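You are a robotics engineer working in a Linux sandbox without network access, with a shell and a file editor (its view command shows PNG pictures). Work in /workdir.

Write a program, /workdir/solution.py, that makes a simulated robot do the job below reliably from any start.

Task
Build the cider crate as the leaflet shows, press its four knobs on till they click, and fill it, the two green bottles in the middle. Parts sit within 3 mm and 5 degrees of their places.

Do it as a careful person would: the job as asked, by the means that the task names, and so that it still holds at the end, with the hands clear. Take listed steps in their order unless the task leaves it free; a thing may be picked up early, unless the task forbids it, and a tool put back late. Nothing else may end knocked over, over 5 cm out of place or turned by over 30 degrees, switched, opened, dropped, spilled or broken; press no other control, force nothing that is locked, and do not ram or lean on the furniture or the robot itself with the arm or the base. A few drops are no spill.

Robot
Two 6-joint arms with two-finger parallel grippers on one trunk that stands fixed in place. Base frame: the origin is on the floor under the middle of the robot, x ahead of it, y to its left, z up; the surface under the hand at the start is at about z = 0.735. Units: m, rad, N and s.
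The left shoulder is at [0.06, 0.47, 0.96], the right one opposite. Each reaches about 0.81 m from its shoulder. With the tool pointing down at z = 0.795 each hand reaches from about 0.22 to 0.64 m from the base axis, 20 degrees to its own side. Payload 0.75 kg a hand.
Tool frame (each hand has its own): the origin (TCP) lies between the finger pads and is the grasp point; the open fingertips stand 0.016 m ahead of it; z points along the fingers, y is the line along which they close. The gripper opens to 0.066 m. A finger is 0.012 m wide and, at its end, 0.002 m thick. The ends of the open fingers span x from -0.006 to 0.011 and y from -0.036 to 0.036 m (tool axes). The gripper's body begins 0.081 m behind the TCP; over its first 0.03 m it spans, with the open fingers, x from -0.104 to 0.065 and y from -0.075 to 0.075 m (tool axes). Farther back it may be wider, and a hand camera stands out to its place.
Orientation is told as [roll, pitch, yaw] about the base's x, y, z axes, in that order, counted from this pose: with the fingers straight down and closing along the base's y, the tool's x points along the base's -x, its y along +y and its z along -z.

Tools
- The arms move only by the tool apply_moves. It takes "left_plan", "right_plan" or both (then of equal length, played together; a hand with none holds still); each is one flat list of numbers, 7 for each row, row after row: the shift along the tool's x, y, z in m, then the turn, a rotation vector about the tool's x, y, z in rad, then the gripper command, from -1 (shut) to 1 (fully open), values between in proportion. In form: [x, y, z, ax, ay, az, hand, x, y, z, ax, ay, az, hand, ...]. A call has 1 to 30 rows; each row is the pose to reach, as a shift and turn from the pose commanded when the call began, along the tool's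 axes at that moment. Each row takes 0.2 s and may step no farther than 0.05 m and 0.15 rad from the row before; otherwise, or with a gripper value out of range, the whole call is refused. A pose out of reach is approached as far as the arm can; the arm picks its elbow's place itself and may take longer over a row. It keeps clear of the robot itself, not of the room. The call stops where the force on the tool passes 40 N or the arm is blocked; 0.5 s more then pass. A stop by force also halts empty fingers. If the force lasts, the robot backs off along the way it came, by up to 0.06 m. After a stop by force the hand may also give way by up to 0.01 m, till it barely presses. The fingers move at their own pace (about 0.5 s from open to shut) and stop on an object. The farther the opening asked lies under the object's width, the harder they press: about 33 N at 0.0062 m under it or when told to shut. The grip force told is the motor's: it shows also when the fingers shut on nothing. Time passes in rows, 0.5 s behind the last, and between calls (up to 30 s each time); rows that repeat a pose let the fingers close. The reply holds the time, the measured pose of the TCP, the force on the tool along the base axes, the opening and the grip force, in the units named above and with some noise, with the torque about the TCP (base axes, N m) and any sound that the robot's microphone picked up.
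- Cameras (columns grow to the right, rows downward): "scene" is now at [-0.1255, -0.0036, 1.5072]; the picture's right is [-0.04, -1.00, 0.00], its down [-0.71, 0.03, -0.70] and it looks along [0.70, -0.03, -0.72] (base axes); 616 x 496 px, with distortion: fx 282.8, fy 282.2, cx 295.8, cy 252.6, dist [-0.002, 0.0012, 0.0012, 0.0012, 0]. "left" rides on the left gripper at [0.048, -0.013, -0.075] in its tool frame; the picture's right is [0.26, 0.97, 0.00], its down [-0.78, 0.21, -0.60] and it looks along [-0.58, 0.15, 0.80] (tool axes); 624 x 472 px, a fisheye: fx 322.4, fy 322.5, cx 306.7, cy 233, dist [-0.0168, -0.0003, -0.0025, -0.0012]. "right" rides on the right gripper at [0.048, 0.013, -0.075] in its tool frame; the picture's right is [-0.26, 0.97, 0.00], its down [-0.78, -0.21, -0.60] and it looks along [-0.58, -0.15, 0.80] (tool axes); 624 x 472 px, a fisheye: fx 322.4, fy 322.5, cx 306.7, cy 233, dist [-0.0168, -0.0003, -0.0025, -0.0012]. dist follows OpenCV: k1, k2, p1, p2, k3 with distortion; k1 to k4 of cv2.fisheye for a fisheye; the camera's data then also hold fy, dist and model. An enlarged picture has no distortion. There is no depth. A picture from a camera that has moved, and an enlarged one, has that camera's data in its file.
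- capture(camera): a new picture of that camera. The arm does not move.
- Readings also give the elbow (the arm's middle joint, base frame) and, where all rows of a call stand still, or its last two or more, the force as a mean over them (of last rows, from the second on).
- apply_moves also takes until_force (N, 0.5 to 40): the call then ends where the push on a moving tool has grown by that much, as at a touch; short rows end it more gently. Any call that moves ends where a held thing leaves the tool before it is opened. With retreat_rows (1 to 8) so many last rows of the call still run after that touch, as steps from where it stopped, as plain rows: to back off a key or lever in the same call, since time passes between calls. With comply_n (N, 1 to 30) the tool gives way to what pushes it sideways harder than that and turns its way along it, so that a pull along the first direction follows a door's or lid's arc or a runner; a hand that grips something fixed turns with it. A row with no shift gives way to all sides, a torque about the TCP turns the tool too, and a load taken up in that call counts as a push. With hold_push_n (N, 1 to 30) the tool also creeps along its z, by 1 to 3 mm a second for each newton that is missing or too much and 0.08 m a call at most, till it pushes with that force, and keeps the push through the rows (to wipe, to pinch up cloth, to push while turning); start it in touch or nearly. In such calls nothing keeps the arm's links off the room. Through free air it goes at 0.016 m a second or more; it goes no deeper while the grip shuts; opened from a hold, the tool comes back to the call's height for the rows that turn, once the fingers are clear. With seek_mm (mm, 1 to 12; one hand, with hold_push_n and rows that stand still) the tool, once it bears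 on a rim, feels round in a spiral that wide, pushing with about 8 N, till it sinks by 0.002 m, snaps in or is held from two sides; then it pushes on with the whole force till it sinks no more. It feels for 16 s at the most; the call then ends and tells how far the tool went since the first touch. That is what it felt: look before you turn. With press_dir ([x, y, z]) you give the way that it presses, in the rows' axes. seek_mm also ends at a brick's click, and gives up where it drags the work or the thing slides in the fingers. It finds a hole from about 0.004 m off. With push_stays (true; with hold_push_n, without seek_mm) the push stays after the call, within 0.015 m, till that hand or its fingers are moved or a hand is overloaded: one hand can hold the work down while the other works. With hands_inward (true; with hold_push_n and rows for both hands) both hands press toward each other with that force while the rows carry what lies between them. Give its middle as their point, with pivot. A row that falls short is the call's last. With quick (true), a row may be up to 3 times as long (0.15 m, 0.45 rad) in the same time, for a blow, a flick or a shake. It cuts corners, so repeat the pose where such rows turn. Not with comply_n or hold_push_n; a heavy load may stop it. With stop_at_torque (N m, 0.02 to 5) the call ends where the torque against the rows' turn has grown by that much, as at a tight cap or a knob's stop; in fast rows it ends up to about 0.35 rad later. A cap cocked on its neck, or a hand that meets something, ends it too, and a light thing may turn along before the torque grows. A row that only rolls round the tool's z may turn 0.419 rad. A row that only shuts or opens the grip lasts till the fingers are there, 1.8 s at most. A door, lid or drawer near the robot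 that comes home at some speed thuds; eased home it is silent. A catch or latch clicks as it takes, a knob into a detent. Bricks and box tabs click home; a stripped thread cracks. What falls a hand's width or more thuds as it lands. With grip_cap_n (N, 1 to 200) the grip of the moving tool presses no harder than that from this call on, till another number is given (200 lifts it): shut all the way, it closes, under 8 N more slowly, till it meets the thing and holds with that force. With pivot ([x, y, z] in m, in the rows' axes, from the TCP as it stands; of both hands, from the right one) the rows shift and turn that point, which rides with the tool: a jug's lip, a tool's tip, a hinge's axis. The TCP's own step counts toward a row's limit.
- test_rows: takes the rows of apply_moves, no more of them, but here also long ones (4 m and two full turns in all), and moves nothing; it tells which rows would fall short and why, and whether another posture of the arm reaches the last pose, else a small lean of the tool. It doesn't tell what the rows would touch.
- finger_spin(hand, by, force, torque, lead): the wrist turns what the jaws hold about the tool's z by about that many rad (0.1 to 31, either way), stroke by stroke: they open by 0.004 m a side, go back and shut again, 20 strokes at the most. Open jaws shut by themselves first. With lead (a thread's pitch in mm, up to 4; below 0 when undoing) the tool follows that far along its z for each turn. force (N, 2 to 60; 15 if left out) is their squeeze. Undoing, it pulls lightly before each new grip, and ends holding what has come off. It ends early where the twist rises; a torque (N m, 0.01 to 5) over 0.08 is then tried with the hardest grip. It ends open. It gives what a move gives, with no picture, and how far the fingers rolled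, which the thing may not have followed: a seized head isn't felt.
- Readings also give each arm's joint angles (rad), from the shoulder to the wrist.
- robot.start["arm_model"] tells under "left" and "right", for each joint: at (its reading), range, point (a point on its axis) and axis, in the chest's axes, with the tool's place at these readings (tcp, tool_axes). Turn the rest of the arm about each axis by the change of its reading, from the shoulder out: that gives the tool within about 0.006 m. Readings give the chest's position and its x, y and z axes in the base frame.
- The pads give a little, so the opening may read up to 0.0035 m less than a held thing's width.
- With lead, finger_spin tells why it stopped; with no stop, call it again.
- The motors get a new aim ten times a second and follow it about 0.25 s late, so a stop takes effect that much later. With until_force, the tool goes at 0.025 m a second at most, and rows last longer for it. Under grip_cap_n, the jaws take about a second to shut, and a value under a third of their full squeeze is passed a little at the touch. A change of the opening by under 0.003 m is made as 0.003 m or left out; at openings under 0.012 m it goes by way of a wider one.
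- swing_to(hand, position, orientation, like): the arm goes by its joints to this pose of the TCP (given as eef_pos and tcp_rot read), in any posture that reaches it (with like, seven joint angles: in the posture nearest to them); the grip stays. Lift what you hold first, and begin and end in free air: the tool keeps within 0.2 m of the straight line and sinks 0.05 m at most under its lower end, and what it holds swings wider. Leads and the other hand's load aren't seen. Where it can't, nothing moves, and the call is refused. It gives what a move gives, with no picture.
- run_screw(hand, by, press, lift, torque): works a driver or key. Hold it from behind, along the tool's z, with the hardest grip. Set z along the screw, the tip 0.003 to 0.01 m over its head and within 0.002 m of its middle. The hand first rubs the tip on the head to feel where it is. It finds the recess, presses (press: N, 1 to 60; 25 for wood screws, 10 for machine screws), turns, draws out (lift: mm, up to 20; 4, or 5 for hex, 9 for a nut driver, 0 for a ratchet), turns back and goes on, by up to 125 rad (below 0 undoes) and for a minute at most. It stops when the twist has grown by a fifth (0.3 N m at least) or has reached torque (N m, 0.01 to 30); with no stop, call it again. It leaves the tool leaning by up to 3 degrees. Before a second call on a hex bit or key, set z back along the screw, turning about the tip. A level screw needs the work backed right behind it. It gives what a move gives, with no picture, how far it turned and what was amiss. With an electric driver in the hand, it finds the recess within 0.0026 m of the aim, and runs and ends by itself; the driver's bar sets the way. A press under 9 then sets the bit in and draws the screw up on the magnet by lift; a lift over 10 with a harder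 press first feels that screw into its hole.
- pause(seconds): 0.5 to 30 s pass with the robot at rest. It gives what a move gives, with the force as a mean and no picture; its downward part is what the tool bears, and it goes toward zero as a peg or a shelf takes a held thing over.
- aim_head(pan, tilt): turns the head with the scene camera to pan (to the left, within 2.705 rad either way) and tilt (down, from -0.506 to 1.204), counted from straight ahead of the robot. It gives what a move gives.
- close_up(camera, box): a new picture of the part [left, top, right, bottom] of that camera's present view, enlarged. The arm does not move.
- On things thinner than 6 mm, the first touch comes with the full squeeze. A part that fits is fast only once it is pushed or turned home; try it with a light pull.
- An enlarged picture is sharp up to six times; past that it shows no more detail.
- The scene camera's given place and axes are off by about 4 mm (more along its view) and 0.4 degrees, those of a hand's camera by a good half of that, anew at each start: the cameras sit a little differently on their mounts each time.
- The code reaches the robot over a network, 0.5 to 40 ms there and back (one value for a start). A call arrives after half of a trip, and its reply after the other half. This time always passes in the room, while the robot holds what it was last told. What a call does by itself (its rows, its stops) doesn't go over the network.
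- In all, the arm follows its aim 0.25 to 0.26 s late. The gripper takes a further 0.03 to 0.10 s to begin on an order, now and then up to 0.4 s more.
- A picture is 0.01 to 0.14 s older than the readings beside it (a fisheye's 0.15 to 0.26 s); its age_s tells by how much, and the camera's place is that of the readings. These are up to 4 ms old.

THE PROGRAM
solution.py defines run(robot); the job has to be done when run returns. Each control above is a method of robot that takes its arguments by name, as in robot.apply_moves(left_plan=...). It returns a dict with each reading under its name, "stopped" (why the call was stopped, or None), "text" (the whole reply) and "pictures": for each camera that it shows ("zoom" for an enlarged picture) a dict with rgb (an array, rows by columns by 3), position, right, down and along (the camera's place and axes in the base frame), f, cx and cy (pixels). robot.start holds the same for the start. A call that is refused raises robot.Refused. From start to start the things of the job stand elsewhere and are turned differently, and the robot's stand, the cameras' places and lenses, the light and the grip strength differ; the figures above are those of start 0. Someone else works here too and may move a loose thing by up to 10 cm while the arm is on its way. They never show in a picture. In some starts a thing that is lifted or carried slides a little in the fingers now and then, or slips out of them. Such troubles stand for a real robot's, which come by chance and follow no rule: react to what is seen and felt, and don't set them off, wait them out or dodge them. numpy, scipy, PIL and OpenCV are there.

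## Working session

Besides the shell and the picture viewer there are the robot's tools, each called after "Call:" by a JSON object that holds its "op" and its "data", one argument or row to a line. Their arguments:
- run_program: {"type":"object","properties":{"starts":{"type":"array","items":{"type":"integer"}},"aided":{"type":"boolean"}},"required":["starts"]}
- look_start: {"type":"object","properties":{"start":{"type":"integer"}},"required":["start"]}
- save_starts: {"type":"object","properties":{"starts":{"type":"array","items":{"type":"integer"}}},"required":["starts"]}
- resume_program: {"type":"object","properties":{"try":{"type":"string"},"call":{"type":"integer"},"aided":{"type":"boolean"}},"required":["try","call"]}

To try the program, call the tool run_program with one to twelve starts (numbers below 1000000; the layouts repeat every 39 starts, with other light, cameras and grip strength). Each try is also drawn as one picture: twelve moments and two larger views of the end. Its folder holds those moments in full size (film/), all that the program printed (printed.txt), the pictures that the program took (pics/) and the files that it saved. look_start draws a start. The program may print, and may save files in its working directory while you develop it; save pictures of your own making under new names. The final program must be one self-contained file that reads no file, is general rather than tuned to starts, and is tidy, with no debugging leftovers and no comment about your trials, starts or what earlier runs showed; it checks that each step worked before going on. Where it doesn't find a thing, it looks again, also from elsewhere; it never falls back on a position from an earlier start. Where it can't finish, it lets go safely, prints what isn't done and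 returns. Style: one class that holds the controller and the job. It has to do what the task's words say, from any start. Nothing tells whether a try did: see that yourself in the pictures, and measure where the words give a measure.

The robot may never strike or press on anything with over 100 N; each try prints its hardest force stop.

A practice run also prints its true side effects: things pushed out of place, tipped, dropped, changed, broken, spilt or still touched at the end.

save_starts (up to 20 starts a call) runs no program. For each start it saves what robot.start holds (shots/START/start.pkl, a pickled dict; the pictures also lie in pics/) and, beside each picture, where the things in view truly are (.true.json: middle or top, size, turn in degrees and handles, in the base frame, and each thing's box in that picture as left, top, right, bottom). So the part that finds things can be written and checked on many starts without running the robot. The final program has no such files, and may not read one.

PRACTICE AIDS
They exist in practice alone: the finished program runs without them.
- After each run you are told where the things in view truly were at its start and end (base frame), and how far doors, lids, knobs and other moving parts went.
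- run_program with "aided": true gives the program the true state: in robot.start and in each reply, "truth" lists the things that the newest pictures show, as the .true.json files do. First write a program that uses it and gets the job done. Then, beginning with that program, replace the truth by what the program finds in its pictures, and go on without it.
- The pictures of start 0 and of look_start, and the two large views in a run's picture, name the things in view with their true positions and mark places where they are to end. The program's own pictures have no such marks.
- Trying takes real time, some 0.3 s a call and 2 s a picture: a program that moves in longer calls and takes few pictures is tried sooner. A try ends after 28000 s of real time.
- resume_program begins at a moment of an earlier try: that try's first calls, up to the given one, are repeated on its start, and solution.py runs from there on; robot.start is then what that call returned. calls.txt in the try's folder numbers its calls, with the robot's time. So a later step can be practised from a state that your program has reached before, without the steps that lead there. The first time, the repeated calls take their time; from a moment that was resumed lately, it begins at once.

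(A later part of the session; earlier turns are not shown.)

```bash
cd /workdir; cat src/p5_job.py
```

```text
# ---------------------------------------------------------------- the job

ON_TABLE = np.array([1, 1, 0.02, 0.05, 0.05, 8])    # a spread, scaled by that of the position
IN_HAND = np.array([0.003, 0.0008, 0.003, 0.02, 0.06, 0.02])        # along the tool's axes
IN_CRATE = np.array([0.002, 0.002, 0.002, 0.03, 0.03, 0.02])
LOOSE = ("long", "short", "divider", "bottle", "knob")      # in the order in which they are sought
PATIENCE = 70                           # moves and fresh looks, at the most
LOOKOUTS = [(0.47, 0.3), (0.44, 0.5), (0.42, 0.12), (0.3, 0.35)]     # on either side of the table


class CrateBuilder:
    """Keeps the model of the table and of both arms, and does the job with it."""

    def __init__(self, robot):
        self.robot = robot
        self.things = []
        self.crate = body_of(SHAPES["crate"], pose(), "crate")
        self.head = self.head_belief = self.lens = self.table = None
        self.station = None                 # where the crate is to stand while it is built
        self.fresh = False                  # whether nothing has been moved since the last survey
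        self.setbacks = 0                   # since the last part went into its place
        self.snapped = False                # whether the knob in hand was heard to go home
        self.room = {site.name: room_in_crate(site.kind, site.pose, site.step) for site in SITES}
        self.arms = {name: self.new_arm(name) for name in HANDS}
        self.note(robot.start)

    def new_arm(self, name):
        start = self.robot.start
        hand = body_of(None, pose())
        return Record(
            name=name, shoulder=np.add(start["chest position"], start["arm_model"][name]["point"][1]),
            errors=np.zeros(len(ERROR_SPREAD)), doubt=np.diag(ERROR_SPREAD ** 2), last_look=pose(),
            command=None, headings=np.ones(6), trims=np.zeros((2, 6)),
            grip=FULL_OPENING, held=None, load=0.0, mount=None, hand=hand,
            links=[body_of(link_shape(UPPER_ARM, 0.045), pose()),
                   body_of(link_shape(FOREARM, 0.036), pose()), hand])

    # ------------------------------------------------------------ moving

    def note(self, reply):
        """Take in the readings of a reply."""
        self.snapped |= "snap" in str(reply.get("heard"))
        for name, arm in self.arms.items():
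            axes = Rotation.from_euler("xyz", reply[name + "_tcp_rot"]).as_matrix() @ DOWN
            arm.reading = pose(reply[name + "_eef_pos"], axes)
            arm.joints = joints_of(arm, arm.reading)
            arm.opening = reply[name + "_opening"]
            arm.force = np.array(reply[name + "_contact_force"])
            self.update_links(arm)

    def update_links(self, arm):
        arm.links[0].pose, arm.links[1].pose, _ = link_poses(arm, arm.joints + arm.errors[:6])
        arm.hand.pose = true_tool(arm, arm.joints, arm.errors)
        arm.hand.shape = hand_shape(round(1000 * arm.opening, 1))
        ride_along(self.things)

    def swing(self, arm, command):
        """Go by the joints to a commanded pose; rows are counted from it afterwards."""
        orientation = Rotation.from_matrix(command[:3, :3] @ DOWN).as_euler("xyz")
        reply = self.robot.swing_to(hand=arm.name, position=command[:3, 3].tolist(),
                                    orientation=orientation.tolist())
        self.note(reply)
        arm.command = arm.reading if reply["stopped"] else command

    def send(self, arm, commands, **options):
        """Command a series of poses, in as many rows and calls as that takes."""
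        poses = [arm.command]
        for command in commands:
            start, step = poses[-1], twist(inverse(poses[-1]) @ command)
            count = 1 + int(max(length(step[:3]) / 0.045, length(step[3:]) / 0.13))
            poses += [start @ untwist(step * (k + 1) / count) for k in range(count)]
        for first in range(1, len(poses), 22):
            chunk, back = poses[first:first + 22], inverse(arm.command)
            rows = [(*twist(back @ command), 2 * arm.grip / FULL_OPENING - 1) for command in chunk]
            reply = self.robot.apply_moves(**{arm.name + "_plan": np.ravel(rows).tolist()}, **options)
            self.note(reply)
            arm.command = chunk[-1]
            if reply["stopped"]:
                holding = arm.joints + joint_lag(arm, arm.joints[None], 0, arm.load)[0]
                self.swing(arm, link_poses(arm, holding)[2])
                break
        return reply

    def follow(self, arm, joints, free=True, push=0.0):
        """Take the arm through rows of joint readings, leading each joint by what it will lag.

        In free air, what the joints still miss at the end trims that lead for later moves.
        """
        for _ in range(10):
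            rows = slowed(arm, joints) if arm.load > HEAVY else joints
            rows, last, headings = np.vstack([rows, rows[-1], rows[-1]]), arm.joints, []
            for row in rows:
                moving = np.abs(row - last) > 0.0012
                arm.headings = np.where(moving, np.sign(row - last), arm.headings)
                last = np.where(moving, row, last)
                headings.append(arm.headings)
            headings = np.array(headings)
            if push:
                headings = np.sign(np.round(joint_lag(arm, rows, 0, -push) - joint_lag(arm, rows, 0, 0), 3))
            aims = rows + joint_lag(arm, rows, headings, arm.load - push)
            aims += np.where(headings > 0, arm.trims[1], arm.trims[0])
            aims[:, 2] = np.maximum(aims[:, 2], CRANK + 0.15)
            reply = self.send(arm, link_poses(arm, aims)[2])
            if not reply["stopped"] or arm.load < HEAVY or burden(arm, arm.reading, arm.load) < EASY_BURDEN:
                break
            joints = joints[length(joints - arm.joints).argmin():]
        if reply["stopped"]:
            raise RuntimeError(f"the {arm.name} arm was stopped: {reply['stopped']}")
        if free:
            gains = 0.6 + 0.25 * np.outer((-1, 1), arm.headings)
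            arm.trims = np.clip(arm.trims + gains * (joints[-1] - arm.joints), -0.04, 0.04)
        return reply

    def move(self, arm, goal, free=True):
        self.follow(arm, joints_for(arm, sweep(arm, arm.hand.pose, goal, 0.012)), free)

    def lower(self, arm, frame, goal, stops, span):
        """Ease a frame on the tool down onto its goal, and return how far above it it ended.

        stops are pairs of a height and of how far off the frame may be there, sideways. With
        None for that, it may be touching something, and is not pulled into line.
        """
        trims = arm.trims
        for height, slack in stops:
            for _ in range(5 if slack else 1):
                self.follow(arm, [gentle_joints(arm, frame, raised(goal, height), span)])
                if not slack:
                    arm.trims = np.clip(arm.trims, trims - 0.005, trims + 0.005)
                here = arm.hand.pose @ frame
                miss = (here - goal)[:3, 3]
                if miss[2] > height + 0.007:
                    arm.trims = trims
                    return miss[2]
                if slack and length(miss[:2]) + span * abs(wrap(yaw_of(here) - yaw_of(goal))) < slack:
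                    break
            if slack:
                trims = arm.trims
        arm.trims = trims
        return miss[2]

    def set_grip(self, arm, opening):
        arm.grip = min(opening, FULL_OPENING)
        self.send(arm, [arm.command])

    def other(self, arm):
        return self.arms[HANDS[arm.name == HANDS[0]]]

    def others(self, thing):
        """The things that are neither this one nor riding on it."""
        return [other for other in self.things
                if other is not thing and (thing is None or other.carrier is not thing)]

    def weight(self, thing):
        return sum(KIT[other.kind].weight for other in self.things if other is thing or other.carrier is thing)

    def route(self, arm, start, goal, thing=None, seat=None):
        """The best way up, across and down between two poses, or None if there is none."""
        maps = height_maps(self.others(thing))
        load = np.zeros((0, 3)) if thing is None else carry(seat, skin(thing.shape))
        opening = max(arm.opening, arm.grip) if thing is None else KIT[thing.kind].width
        best, least, weight = None, np.inf, 0 if thing is None else self.weight(thing)
        for lift, reach in product((0, 0.02, 0.045, 0.075, 0.11, 0.15, 0.19), (0.575, 0.53, 0.48)):
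            level = max(start[2, 3], goal[2, 3]) + lift
            corners = [start, raised(start, level - start[2, 3]), raised(goal, level - goal[2, 3]), goal]
            legs = [sweep(arm, a, b, 0.012) for a, b in zip(corners, corners[1:])]
            path = np.concatenate([legs[0], legs[0][-1:], legs[1], legs[1][-1:], legs[2]])
            limits = [length(wrist_of(arm, end)) - 0.8 * length(path[:, :3, 3] - end[:3, 3]) for end in (start, goal)]
            path = within_reach(arm, path, np.maximum(reach, np.maximum(*limits)))
            gone = [length(path[:, :3, 3] - end[:3, 3]) for end in (start, goal)]
            cost = (3 * length(np.diff(path[:, :3, 3], axis=0)).sum() + strain(arm, path[1:], weight).mean())
            if cost >= least or np.abs(np.diff(joints_for(arm, path), axis=0)).max() > 0.35:
                continue
            points = np.concatenate([arm_points(arm, path, opening), carry(path, load)], 1)
            under_way = np.minimum(*[length(path[:, :2, 3] - end[:2, 3]) for end in (start, goal)])
            points[..., 2] -= np.minimum(0.5 * under_way, 0.014)[:, None]
            crowd = crowding(maps, points)
            cost += np.where(np.minimum(*gone) < 0.015, np.minimum(crowd, 3), crowd).sum()
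            if cost < least:
                best, least = path, cost
        return best

    def travel(self, arm, goal):
        path = self.route(arm, arm.hand.pose, goal, arm.held, arm.held and arm.held.seat)
        if path is None:
            raise RuntimeError(f"the {arm.name} arm has no way to {goal[:3, 3].round(3)}")
        self.follow(arm, joints_for(arm, path[::-2][::-1]))

    def rest_pose(self, arm):
        return tool_at(arm.shoulder + (0.2, 0.08 * np.sign(arm.shoulder[1]), 0.08), 0.0)

    def park(self, arm):
        if length(arm.hand.pose[:3, 3] - self.rest_pose(arm)[:3, 3]) > 0.05:
            self.travel(arm, self.rest_pose(arm))

    # ------------------------------------------------------------ seeing

    def view(self, picture, body, mount):
        return Record(picture=picture, body=body, mount=mount, things=self.things,
                      image=cv2.GaussianBlur(picture["rgb"].astype(np.float32), (0, 0), 0.7),
                      robot=[link for arm in self.arms.values() for link in arm.links])

    def hand_view(self, arm):
        picture = self.robot.capture(camera=arm.name)["pictures"][arm.name]
        if arm.mount is None:
            arm.mount = inverse(arm.reading) @ camera_pose(picture)
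        return self.view(picture, arm.hand, arm.mount)

    def scene_view(self, points):
        """A close-up from the head that takes in these points."""
        pixels = project(self.lens, carry(inverse(self.head.pose), points))
        low, high, whole = pixels.min(0), pixels.max(0), np.array(self.lens["rgb"].shape[1::-1])
        size = whole * np.clip(((high - low + 8) / whole).max(), 1 / 6, 1)
        corner = np.clip((low + high - size) / 2, 0, whole - size)
        reply = self.robot.close_up(camera="scene", box=[int(v) for v in (*corner, *(corner + size))])
        return self.view(reply["pictures"]["zoom"], self.head, pose())

    def table_views(self):
        return [self.scene_view([(x, y, z) for x, z in ((0.2, TABLE), (0.82, TABLE + 0.18)) for y in band])
                for band in ((0.1, 0.7), (-0.25, 0.3), (-0.7, -0.1))]

    def all_of(self, kind):
        return [thing for thing in self.things if thing.kind == kind]

    def parts(self):
        return [thing for thing in self.things if thing.kind not in ("rack", "leaflet")]

    def forget(self, thing):
        self.things[:] = self.others(thing)

    def settle(self, views, thing, spread, reach=16):
        """Fit one thing on the table, with whatever rides on it, to the views."""
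        group = [other for other in self.things if other is thing or other.carrier is thing]
        ride_along(group)
        return fit_poses(views, group, [belief(thing, spread * ON_TABLE)], (reach,))

    def search(self, views, kind):
        """Add things of a kind that show in the views and are not known yet."""
        if len(self.all_of(kind)) == KIT[kind].count:
            return
        beds = (RACK_BED, 0.0) if kind == "divider" else (0.0,)
        for bed, place in product(beds, sightings(views, kind, self.table, KIT[kind].count + 3)):
            thing = body_of(SHAPES.get(kind, SHAPES["brown"]), raised(place, bed), kind)
            tops = height_maps([other for other in self.things if other.kind != "rack"])[0]
            self.things.append(thing)
            if kind == "bottle":
                thing.glass = glass_colour(views, thing)
                thing.shape = SHAPES[thing.glass]
            if kind == "leaflet":
                self.settle(views, thing, 0.006 * np.array([5, 1, 1, 1, 1, 1]), 50)
            fit = self.settle(views, thing, 0.006)
            inside = carry(thing.pose, 0.8 * thing.shape.points)
            if not confirmed(fit, thing) or (inside[:, 2] < read_map(tops, inside)).mean() > 0.1:
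                self.forget(thing)
            if len(self.all_of(kind)) == KIT[kind].count:
                break

    def find_crate(self, views):
        """Find the crate by its colour, or else near where it was, with what is built on it."""
        last, group = self.crate.pose, [thing for thing in self.things if thing.carrier is self.crate]
        self.forget(self.crate)
        places = sightings(views, "crate", self.table, 3)
        self.things += [self.crate, *group]
        shifts = sorted(product(np.arange(-0.12, 0.13, 0.03), repeat=2), key=length)
        for place in places + [shifted(last, (x, y, 0)) for x, y in shifts if group]:
            self.crate.pose = upright(*place[:3, 3], yaw_of(last) + wrap(yaw_of(place) - yaw_of(last), np.pi))
            self.settle(views, self.crate, 0.012, 36)
            if confirmed(self.settle(views, self.crate, 0.003), self.crate):
                return
        self.crate.pose = last
        ride_along(self.things)
        raise RuntimeError("the crate is not to be seen")

    def missing(self):
        return [kind for kind in LOOSE if len(self.all_of(kind)) < KIT[kind].count]

    def survey(self):
        """Check the whole table from the head, and look for whatever is gone or not yet known."""
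        for arm in self.arms.values():
            self.park(arm)
        views = self.table_views()
        if self.table is None:
            self.table = table_top(views)
        for thing in self.parts():
< truncated lines 286-488 >
...() else self.station
        (grips, costs), load, totals = all_grips(sites[0].kind), KIT[sites[0].kind].weight, []
        for arm in self.arms.values():
            give = np.array([(self.room[site.name] + strain(arm, raised(frame @ site.pose, site.entries[0] + HOVER) @ grips, load)).min(0)
                             for site in sites])
            useful = np.isfinite(give).any(0)
            take = strain(arm, places[:, None, None] @ grips[:, useful], load).min(1) + costs[useful]
            totals.append((take[:, None] + give[:, useful]).min(-1, initial=HOPELESS))
        return np.min(totals, 0)

    def ways_aside(self, thing, sites=()):
        """Ways to a free spot, from which the thing can go on with ease to one of the sites.

        Without sites, it is put where it best fills the gap that the rest of its kind leave.
        """
        spots = spots_on(self.table, thing.shape, 0.025, 1 if thing.kind in ROUND else 6)
        in_place = self.things + [body_of(SHAPES["crate"], self.station, "crate")]
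        spots = spots[~np.any([in_the_way(thing, spots, other) for other in in_place], 0)]
        costs = HANDLING[thing.kind] * (1 + thing.moves) + 2 * length(spots[:, :2, 3] - thing.pose[:2, 3])
        later = [site for site in self.open_sites() if (site.kind, site.glass) == (thing.kind, thing.glass)]
        if sites:
            costs += self.onward(spots, sites).min(1)
        elif later:
            rest = [other.pose for other in self.loose(later[0]) if other is not thing]
            table = self.onward(np.reshape(rest, (-1, 4, 4)), later).clip(0, 8)
            tables = [np.delete(table, column, 1) for column in range(len(later))]
            left = np.array([table[linear_sum_assignment(table)].sum() for table in tables])
            costs += (self.onward(spots, later).clip(0, 10) + left - left.min()).min(1)
        return self.plan(thing, spots[costs < HOPELESS], HOVER, costs[costs < HOPELESS])

    def at_station(self):
        return not self.crate.carrier and alike(self.crate.pose, self.station, 0.015)

    def next_way(self):
        """The next single move that the job needs, or None if none can be found."""
        held = [arm.held for arm in self.arms.values() if arm.held]
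        if self.at_station():
            sites = self.next_sites()
            ways = self.ways_in(sites)
            if sites[0].kind in HANDLING and min([way.cost for way in ways], default=np.inf) > 4:
                ways += [way for thing in self.loose(sites[0]) for way in self.ways_aside(thing, sites)]
        else:
            blocking = [other for other in self.others(self.crate)
                        if other.kind in HANDLING and in_the_way(self.crate, self.station, other)]
            ways = ([way for thing in blocking for way in self.ways_aside(thing)] if blocking else
                    self.plan(self.crate, self.station[None], HOVER))
        if not held:
            return self.best_way(ways)
        hopeful = self.setbacks < 2 or held[0].kind not in HANDLING
        way = hopeful and self.best_way([way for way in ways if way.thing is held[0]])
        return way or held[0].kind in HANDLING and self.best_way(self.ways_aside(held[0]))

    def rehearse(self, station, limit):
        """What the rest of the job costs with the crate at a station, played through in a copy of the model."""
        model, total = copy(self), 0.0
        model.things, model.crate, model.arms = deepcopy((self.things, self.crate, self.arms))
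        model.station, model.setbacks = station, 0
        while model.open_sites():
            way = total < limit and model.next_way()
            if not way:
                return total + HOPELESS * len(model.open_sites())
            total += way.cost + (way.thing is model.crate) * self.crate_handling()
            way.arm.held, way.thing.carrier, way.thing.pose = None, None, way.goal
            model.arrived(way)
        return total

    def crate_handling(self):
        return HANDLING["crate"] * (self.weight(self.crate) / KIT["crate"].weight) ** 3

    def rough_costs(self, frames):
        """A quick guess at the cost of the rest of the job for each crate pose, the first being its own."""
        tops, arms = height_maps(self.others(self.crate))[0], self.arms.values()
        room = room_in_crate("crate", pose(), self.open_sites()[0].step)
        lifting = np.array([rough_effort(arm, "crate", frames, room, 0.06, tops) for arm in arms])
        costs = ((lifting + lifting[:, :1].clip(0, 12)).min(0) + self.crate_handling() +
                 2 * length(frames[:, :2, 3] - self.crate.pose[:2, 3]) +
                 sum(in_the_way(self.crate, frames, other) * 1.5 * HANDLING.get(other.kind, HOPELESS)
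                     for other in self.others(self.crate)))
        costs[0] = HOPELESS * bool(self.crate.carrier)
        for site in self.open_sites():
            stock = np.reshape([thing.pose for thing in self.loose(site)], (-1, 4, 4))
            open_ = costs < HOPELESS
            costs[open_] += np.min([
                rough_effort(arm, site.kind, frames[open_] @ site.pose, self.room[site.name], site.entries[0] + HOVER, tops) +
                np.mean(rough_effort(arm, site.kind, stock, 0.0, 0.0) > 4) * 1.5 * HANDLING.get(site.kind, HOPELESS)
                for arm in arms], 0)
        return costs

    def choose_station(self):
        """Rehearse the job at the most promising places for the crate, and settle on the best."""
        frames = np.concatenate([self.crate.pose[None], spots_on(self.table, self.crate.shape, 0.018, 12)])
        tried, least = [], np.inf
        for frame in frames[np.argsort(self.rough_costs(frames))]:
            if len(tried) >= (4 if least < HOPELESS else 12):
                break
            if not any(alike(frame, other, 0.03) for other in tried):
                tried.append(frame)
                total = self.rehearse(frame, min(least, HOPELESS))
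                if total < least:
                    least, self.station = total, frame

    # ------------------------------------------------------------ handling

    def pick(self, way):
        """Grip a thing and lift it clear."""
        arm, thing, spec = way.arm, way.thing, way.spec
        rise, pads = spec.top - spec.grip, pose((0, 0, 0.008))
        arm.grip = spec.width + 2 * FINGER_ROOM
        self.travel(arm, raised(thing.pose @ way.grip, rise + 0.03))
        self.check(self.look(arm, [belief(thing, 0.003 * ON_TABLE)]), [thing])
        arm.grip = spec.width + FINGER_ROOM
        stops = [(rise + 0.008, 0.004), (0.007, 0.0025), (0.0, 0.002)]
        if self.lower(arm, pads, thing.pose @ way.grip @ pads, stops, 0.03) > 0.005:
            raise RuntimeError(f"the fingers did not get down round a {thing.kind}")
        self.set_grip(arm, 0.0)
        if not -0.005 < arm.opening - spec.width < 0.003:
            raise RuntimeError(f"the fingers closed to {arm.opening:.4f} m on a {thing.kind}")
        arm.held, arm.load, thing.carrier, thing.seat = thing, self.weight(thing), arm.hand, inverse(way.grip)
        self.lift(arm)

    def lift(self, arm):
        """Get the held thing clear of what is round it."""
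        poses = self.lift_off(arm, arm.held, arm.hand.pose)
        if poses is None:
            raise RuntimeError(f"a {arm.held.kind} is too far off to be lifted")
        path = np.concatenate([sweep(arm, a, b, 0.012) for a, b in zip((arm.hand.pose, *poses), poses)])
        self.follow(arm, joints_for(arm, within_reach(arm, path, FARTHEST + 0.004)))

    def release(self, arm):
        """Let go, and lift the hand clear."""
        spec = KIT[arm.held.kind]
        arm.held.carrier, arm.held, arm.load = None, None, 0.0
        self.follow(arm, [arm.joints], free=False)
        self.set_grip(arm, spec.width + FINGER_ROOM)
        self.move(arm, raised(arm.hand.pose, spec.top - spec.grip + 0.03))

    def set_down(self, way, base, target):
        """Measure the held thing over its target on the base, and ease it down; again if it sticks."""
        arm, thing = way.arm, way.thing
        entries = way.site.entries if way.site else []
        stops = [(way.rise - HOVER + height, slack) for height, slack in ((0.008, 0.002), (0.004, 0.001 if entries else 0.002))]
        height = stops[-1][0]
        while height > 0:
            close = any(-0.004 < height - entry < 0.013 for entry in entries)
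            height = max(height - (0.003 if close else 0.01), -0.002)
            stops.append((height, None))
        bodies = [thing, base] if way.site else [thing]
        for _ in range(4):
            for doubt in (1, 4):
                beliefs = [belief(arm.hand, doubt * IN_HAND, thing)] + [belief(body, 0.002 * ON_TABLE) for body in bodies[1:]]
                fit = self.look(arm, beliefs, np.concatenate([carry(body.pose, body.shape.points) for body in bodies]))
                if confirmed(fit, thing):
                    break
            self.check(fit, bodies[1:])
            if self.lower(arm, thing.seat, base.pose @ target, stops, thing.shape.high[0]) < 0.005:
                return
            self.move(arm, raised(base.pose @ target, way.rise) @ inverse(thing.seat))
        raise RuntimeError(f"a {thing.kind} does not go down")

    def press(self, knob):
        """Set the shut fingertips on a knob, and push a little harder each time till it snaps on."""
        tips, spec, options = pose((0.006, 0, 0.016)), KIT["knob"], []
        grips, costs = all_grips("knob")
        top = raised(knob.pose, KNOB_HEIGHT)
        tools = pose(top[:3, 3], grips[..., :3, :3]) @ inverse(tips)
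        luck = np.random.default_rng(self.setbacks).random(tools.shape[:2]) * self.setbacks
        for arm in self.arms.values():
            turning = length((tools - arm.hand.pose)[..., :3, :].reshape(*luck.shape, -1))
            totals = self.effort(arm, spec, tools, 2 * costs + 0.5 * turning + luck, 0.0, 0.03, height_maps(self.others(knob)))
            options.append((totals.min(), arm, tools.reshape(-1, 4, 4)[totals.argmin()]))
        cost, arm, tool = min(options, key=lambda option: option[0])
        if not np.isfinite(cost):
            raise RuntimeError("a knob cannot be reached")
        self.park(self.other(arm))
        arm.grip = spec.width + FINGER_ROOM
        self.travel(arm, raised(tool, 0.022))
        beliefs = [belief(self.crate, 0.002 * ON_TABLE)]
        self.check(self.look(arm, beliefs, carry(self.crate.pose, self.crate.shape.points)), [self.crate])
        goal = pose(raised(knob.pose, KNOB_HEIGHT)[:3, 3], tool[:3, :3])
        arm.grip, self.snapped = 0.0, False
        self.lower(arm, tips, goal, [(0.011, 0.003), (0.006, 0.0015), (0.0, None)], 0.01)
        joints = arm.joints
        for push in (8, 13, 18, 22, 26, 30, 34, 38):
            if self.snapped or length((arm.hand.pose @ tips - goal)[:3, 3]) > 0.009:
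                break
            self.follow(arm, [joints], free=False, push=push)
        knob.pressed = self.snapped
        self.follow(arm, [joints], free=False)
        self.move(arm, raised(arm.hand.pose, 0.025))
        if not knob.pressed:
            raise RuntimeError("a knob does not click")
        self.setbacks = 0

    def arrived(self, way):
        """Enter in the model that a thing has come to the end of its way."""
        thing = way.thing
        thing.moves += 1
        if way.site:
            thing.carrier, thing.site = self.crate, way.site.name
            thing.seat = inverse(self.crate.pose) @ thing.pose
        ride_along(self.things)

    def transfer(self, way):
        """Take a thing to its place in the crate, or to a spot on the table."""
        arm, thing, site = way.arm, way.thing, way.site
        base = self.crate if site else body_of(None, pose())
        target = inverse(base.pose) @ way.goal
        self.park(self.other(arm))
        if not arm.held:
            self.pick(way)
        self.travel(arm, raised(way.goal, max(way.rise, 0.025)) @ inverse(thing.seat))
        self.snapped = False
        self.set_down(way, base, target)
        thing.pose, thing.pressed = base.pose @ target, self.snapped
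        self.release(arm)
        self.fresh = False
        beliefs = [belief(thing, IN_CRATE, base), belief(base, 0.002 * ON_TABLE)] if site else [belief(thing, 0.003 * ON_TABLE)]
        fit = self.look(arm, beliefs, np.concatenate([carry(part.pose, part.shape.points) for part in self.parts()]))
        if site:
            self.setbacks = 0
            if site.kind != "bottle":
                thing.pose = base.pose @ target
        self.arrived(way)
        self.check(fit, [])

    def recover(self):
        """After trouble: let go of what is not held well, lift the hands clear and look anew."""
        for arm in self.arms.values():
            thing = arm.held
            if thing and arm.opening < 0.6 * KIT[thing.kind].width:
                thing.carrier, arm.held, arm.load = None, None, 0.0
                thing.pose = upright(*thing.pose[:2, 3], TABLE, yaw_of(thing.pose))
                ride_along(self.things)
            if not arm.held:
                self.set_grip(arm, max(arm.grip, arm.opening + FINGER_ROOM))
            if arm.held:
                self.lift(arm)
            elif arm.hand.pose[2, 3] < TABLE + 0.25:
                self.move(arm, within_reach(arm, raised(arm.hand.pose, 0.05), FARTHEST))
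        self.survey()
        self.station = None

    # ------------------------------------------------------------ the order of work

    def unpressed(self):
        return [knob for knob in self.all_of("knob") if knob.site and not knob.pressed]

    def advance(self):
        """Do the next single thing that the job needs."""
        self.look_around()
        if self.unpressed():
            self.press(self.unpressed()[0])
            return
        if self.station is None:
            self.choose_station()
        way = self.next_way()
        if not way:
            raise RuntimeError(f"there is no way to bring a {self.open_sites()[0].kind} to its place")
        self.transfer(way)

    def work(self):
        """Do the job, getting over troubles as they come. Returns what stopped it, if anything."""
        trouble = None
        for _ in range(PATIENCE):
            try:
                if trouble:
                    print("Looking anew:", trouble)
                    self.recover()
                    trouble = None
                elif any(arm.mount is None for arm in self.arms.values()):
                    self.start_up()
                elif self.open_sites():
                    self.advance()
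                else:
                    for arm in self.arms.values():
                        self.park(arm)
                    return None
            except (RuntimeError, self.robot.Refused) as error:
                trouble = error
                self.setbacks += 1
                if self.setbacks > 6:
                    break
        return trouble or "it takes too many moves"
```

```bash
cd /workdir; sed -n 280,492p src/p5_job.py
```

```text
        for arm in self.arms.values():
            self.park(arm)
        views = self.table_views()
        if self.table is None:
            self.table = table_top(views)
        for thing in self.parts():
            if not thing.carrier and thing is not self.crate and refuted(self.settle(views, thing, 0.003), thing):
                self.forget(thing)
        self.search(views, "leaflet")
        if not self.all_of("crate") or not (self.crate.carrier or confirmed(self.settle(views, self.crate, 0.003), self.crate)):
            self.find_crate(views)
        for kind in LOOSE:
            self.search(views, kind)
            standing = [thing for thing in self.parts() if not thing.carrier]
            fit_poses(views, self.parts(), [self.head_belief] + [belief(thing, 0.004 * ON_TABLE) for thing in standing], ())
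        self.place_rack()
        self.fresh = True

    def place_rack(self):
        """The rack is known by the two dividers that stand in it."""
        places = [thing.pose for thing in self.all_of("divider") if not thing.carrier]
        if len(places) == 2 and length((places[0] - places[1])[:3, 3]) < 0.06:
            self.things[:] = [thing for thing in self.things if thing.kind != "rack"]
            middle = (places[0] + places[1])[:2, 3] / 2
            self.things.append(body_of(SHAPES["rack"], upright(*middle, TABLE, yaw_of(places[0])), "rack"))

    def look_around(self):
        """Search with the hands' cameras for what the head cannot see."""
        for (x, y), arm in product(LOOKOUTS, sorted(self.arms.values(), key=lambda arm: arm.shoulder[1])):
            if self.missing():
                self.park(self.other(arm))
                self.travel(arm, tool_at((x, y * np.sign(arm.shoulder[1]), 1.0), 0.0, 0.15))
                views = self.look(arm).views
                for kind in self.missing():
                    self.search(views, kind)
        if self.missing():
            raise RuntimeError(f"a {self.missing()[0]} is not to be found")

    def start_up(self):
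        """Swing the arms out of the head's sight, find the things and learn the cameras' errors."""
        for arm in self.arms.values():
            self.swing(arm, self.rest_pose(arm))
        self.robot.aim_head(pan=0.0, tilt=0.92)
        self.lens = self.robot.capture(camera="scene")["pictures"]["scene"]
        self.head = body_of(None, camera_pose(self.lens))
        self.head_belief = belief(self.head, (0.004, 0.004, 0.006, 0.007, 0.007, 0.007))
        self.survey()
        for arm in self.arms.values():
            self.travel(arm, tool_at(arm.shoulder * (1, 0.75, 1) + (0.26, 0, 0.04), 0.0))
            self.find_mount(arm)
            self.look(arm)
            self.park(arm)

    def find_mount(self, arm):
        """Measure where the camera sits on the hand, from the open fingers in its picture."""
        view = self.hand_view(arm)
        camera = body_of(None, arm.hand.pose @ arm.mount)
        view.body, view.mount, view.things = camera, pose(), []
        fit_poses([view], [arm.hand], [belief(camera, [0.003] * 3 + [0.004] * 3)], (24, 10))
        arm.mount = inverse(arm.hand.pose) @ camera.pose

    def look(self, arm, beliefs=(), scene=None):
        """Measure the hand, and the things that have beliefs, against all that is in sight.

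        The hand's own camera is used, and the head's as well if there are points to aim it at.
        What is seen of the hand corrects the arm's errors, as in a Kalman filter.
        """
        moved = twist(inverse(arm.last_look) @ arm.reading)
        keep = np.exp(-(length(moved[:3]) + 0.2 * length(moved[3:])) / 0.12)
        fading = np.ones(len(arm.errors))
        fading[PASSING] = keep
        arm.errors = arm.errors * fading
        arm.doubt = arm.doubt * np.outer(fading, fading) + np.diag((1 - fading ** 2) * ERROR_SPREAD ** 2)
        arm.last_look = arm.reading
        self.update_links(arm)
        views = [self.hand_view(arm)] + ([] if scene is None else [self.scene_view(scene)])
        slopes = error_slopes(arm)
        doubt, before = slopes @ arm.doubt @ slopes.T, arm.hand.pose
        reach = int(np.clip(900 * np.sqrt(np.trace(doubt[3:, 3:])), 18, 50))
        fit = fit_poses(views, [*self.parts(), arm.hand], [belief(arm.hand, doubt), *beliefs], (reach, 12))
        gain = arm.doubt @ slopes.T @ np.linalg.inv(doubt)
        settled = fit.scatter[id(arm.hand)] + np.diag([0.0004] * 3 + [0.002] * 3) ** 2
        arm.errors = arm.errors + gain @ twist(inverse(before) @ arm.hand.pose)
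        arm.doubt = arm.doubt + gain @ (settled - doubt) @ gain.T
        for thing in self.things:
            if thing.carrier:
                thing.seat = inverse(thing.carrier.pose) @ thing.pose
        self.update_links(arm)
        return Record(views=views, **vars(fit))

    def check(self, fit, needed):
        """Make sure that a look showed the needed things, and left none of the others in doubt."""
        for thing in self.parts():
            if any(thing is other for other in needed):
                gone = refuted(fit, thing) or not (self.fresh or confirmed(fit, thing))
            else:
                gone = (not self.fresh and not thing.carrier and refuted(fit, thing) and
                        refuted(self.settle(fit.views, thing, 0.003), thing))
            if gone:
                if not thing.carrier and thing is not self.crate:
                    self.forget(thing)
                raise RuntimeError(f"a {thing.kind} is not where it was")

    # ------------------------------------------------------------ planning

    def open_sites(self):
        taken = {thing.site for thing in self.things}
        return [site for site in SITES if site.name not in taken]

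    def loose(self, site):
        """The things that could go to a site; one that is in hand comes before all others."""
        things = [thing for thing in self.all_of(site.kind) if thing.glass == site.glass and not thing.site]
        return [thing for thing in things if thing.carrier] or things

    def next_sites(self):
        """The sites of the step in hand; for knobs and bottles only the one farthest from them."""
        sites = self.open_sites()
        sites = [site for site in sites if site.step == sites[0].step]
        if sites[0].kind not in ROUND:
            return sites
        stock = np.mean([thing.pose[:3, 3] for site in sites for thing in self.loose(site)], 0)
        shoulder = min((arm.shoulder for arm in self.arms.values()), key=lambda point: length(point - stock))
        return [max(sites, key=lambda site: length((self.crate.pose @ site.pose)[:3, 3] - shoulder))]

    def effort(self, arm, spec, tools, costs, load, rise, maps):
        """Add to the costs of tool poses their strain, also higher by rise, and their want of room.

        Poses that are sure to cost more than the best may be passed over, and count as impossible.
        """
        costs = np.broadcast_to(costs, tools.shape[:-2])
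        order = np.flatnonzero(np.isfinite(costs + stretch(arm, tools, load)))
        poses, result = tools.reshape(-1, 4, 4)[order], np.full(costs.shape, np.inf)
        costs = costs.flat[order] + np.maximum(*[strain(arm, raised(poses, height), load) for height in (0, rise)])
        ranks = np.argsort(costs)[:np.isfinite(costs).sum()]
        for chunk in np.array_split(ranks, 1 + len(ranks) // 180):
            if len(chunk) and costs[chunk[0]] < result.min():
                points = arm_points(arm, poses[chunk], spec.width + FINGER_ROOM)
                result.flat[order[chunk]] = costs[chunk] + crowding(maps, points)
        return result

    def plan(self, thing, goals, rise, penalties=0.0):
        """The ways to bring a thing to one of the goals in a single go; if it is held, in that grip."""
        spec, turns, load = KIT[thing.kind], turns_of(thing.kind), self.weight(thing)
        maps = height_maps(self.others(thing))
        near = height_maps(self.things) if thing is self.crate else maps
        ends = (goals[:, None] @ turns).reshape(-1, 4, 4)
        penalties = np.repeat(np.broadcast_to(penalties, len(goals)), len(turns))
        clear, ways = spec.top - spec.grip + 0.03, []
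        for arm in self.arms.values():
            if arm.held is thing:
                grips, costs = inverse(thing.seat)[None], np.zeros(1)
            elif thing.carrier:
                continue
            else:
                grips, costs = all_grips(thing.kind)
                tools = thing.pose @ grips
                costs = costs + np.maximum(burden(arm, tools, load) - EASY_BURDEN, 0) * 3
                costs = self.effort(arm, spec, tools, costs, 0.0, clear, near)
                grips, costs = grips[costs.argmin(0), np.arange(grips.shape[1])], costs.min(0)
            grips, costs = grips[np.isfinite(costs)], costs[np.isfinite(costs)]
            totals = self.effort(arm, spec, ends @ grips[:, None], costs[:, None] + penalties, load, max(rise, clear), maps)
            ways += [Record(arm=arm, thing=thing, spec=spec, grip=grip, site=None, goal=ends[total.argmin()],
                            rise=rise, choice=total.argmin() // len(turns), cost=total.min())
                     for grip, total in zip(grips, totals) if np.isfinite(total.min())]
        return ways

    def lift_off(self, arm, thing, tool):
        """The two poses by which a hand gets a thing clear of what is round it, or None.

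        Where the shoulder is too weak to lift it, the thing is first slid nearer on the table.
        """
        nearer = within_strength(arm, tool, self.weight(thing))
        slide = (nearer - tool)[:3, 3]
        points = carry(thing.pose, skin(thing.shape)) + np.linspace(0, 1, 5)[:, None, None] * slide
        tops = read_map(height_maps(self.others(thing))[1], points) - points[..., 2]
        if length(slide) and tops[1:].max() > 0.003:
            return None
        return raised(nearer, 0.004 * bool(length(slide))), raised(nearer, max(0.025, tops.max() + HOVER))

    def best_way(self, ways):
        """The cheapest of the ways for which the arm has routes, or None.

        After setbacks chance has a say as well, so that a way that fails is not tried for ever.
        """
        luck = np.random.default_rng(self.setbacks).random(len(ways)) * max(self.setbacks - 1, 0)
        for index in np.argsort([way.cost for way in ways] + luck)[:12]:
            way = ways[index]
            arm, start = way.arm, way.thing.pose @ way.grip
            lifted = [start] if arm.held else self.lift_off(arm, way.thing, start)
            if lifted is None:
                continue
            legs = [(lifted[-1], raised(way.goal @ way.grip, max(way.rise, 0.025)), way.thing, inverse(way.grip))]
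            legs += [(arm.hand.pose, raised(start, way.spec.top - way.spec.grip + 0.03))] * (not arm.held)
            if all(self.route(arm, *leg) is not None for leg in legs):
                return way
        return None

    def ways_in(self, sites):
        """Ways to bring a loose thing straight to one of the sites, which are all alike."""
        goals = self.crate.pose @ np.array([site.pose for site in sites])
        ways = [way for thing in self.loose(sites[0])
                for way in self.plan(thing, goals, sites[0].entries[0] + HOVER)]
        for way in ways:
            way.site = sites[way.choice]
        return ways

    def onward(self, places, sites):
        """The cost of bringing a thing from each of the places (rows) to each of the sites."""
        frame = self.crate.pose if self.at_station() else self.station
        (grips, costs), load, totals = all_grips(sites[0].kind), KIT[sites[0].kind].weight, []
        for arm in self.arms.values():
            give = np.array([(self.room[site.name] + strain(arm, raised(frame @ site.pose, site.entries[0] + HOVER) @ grips, load)).min(0)
                             for site in sites])
```

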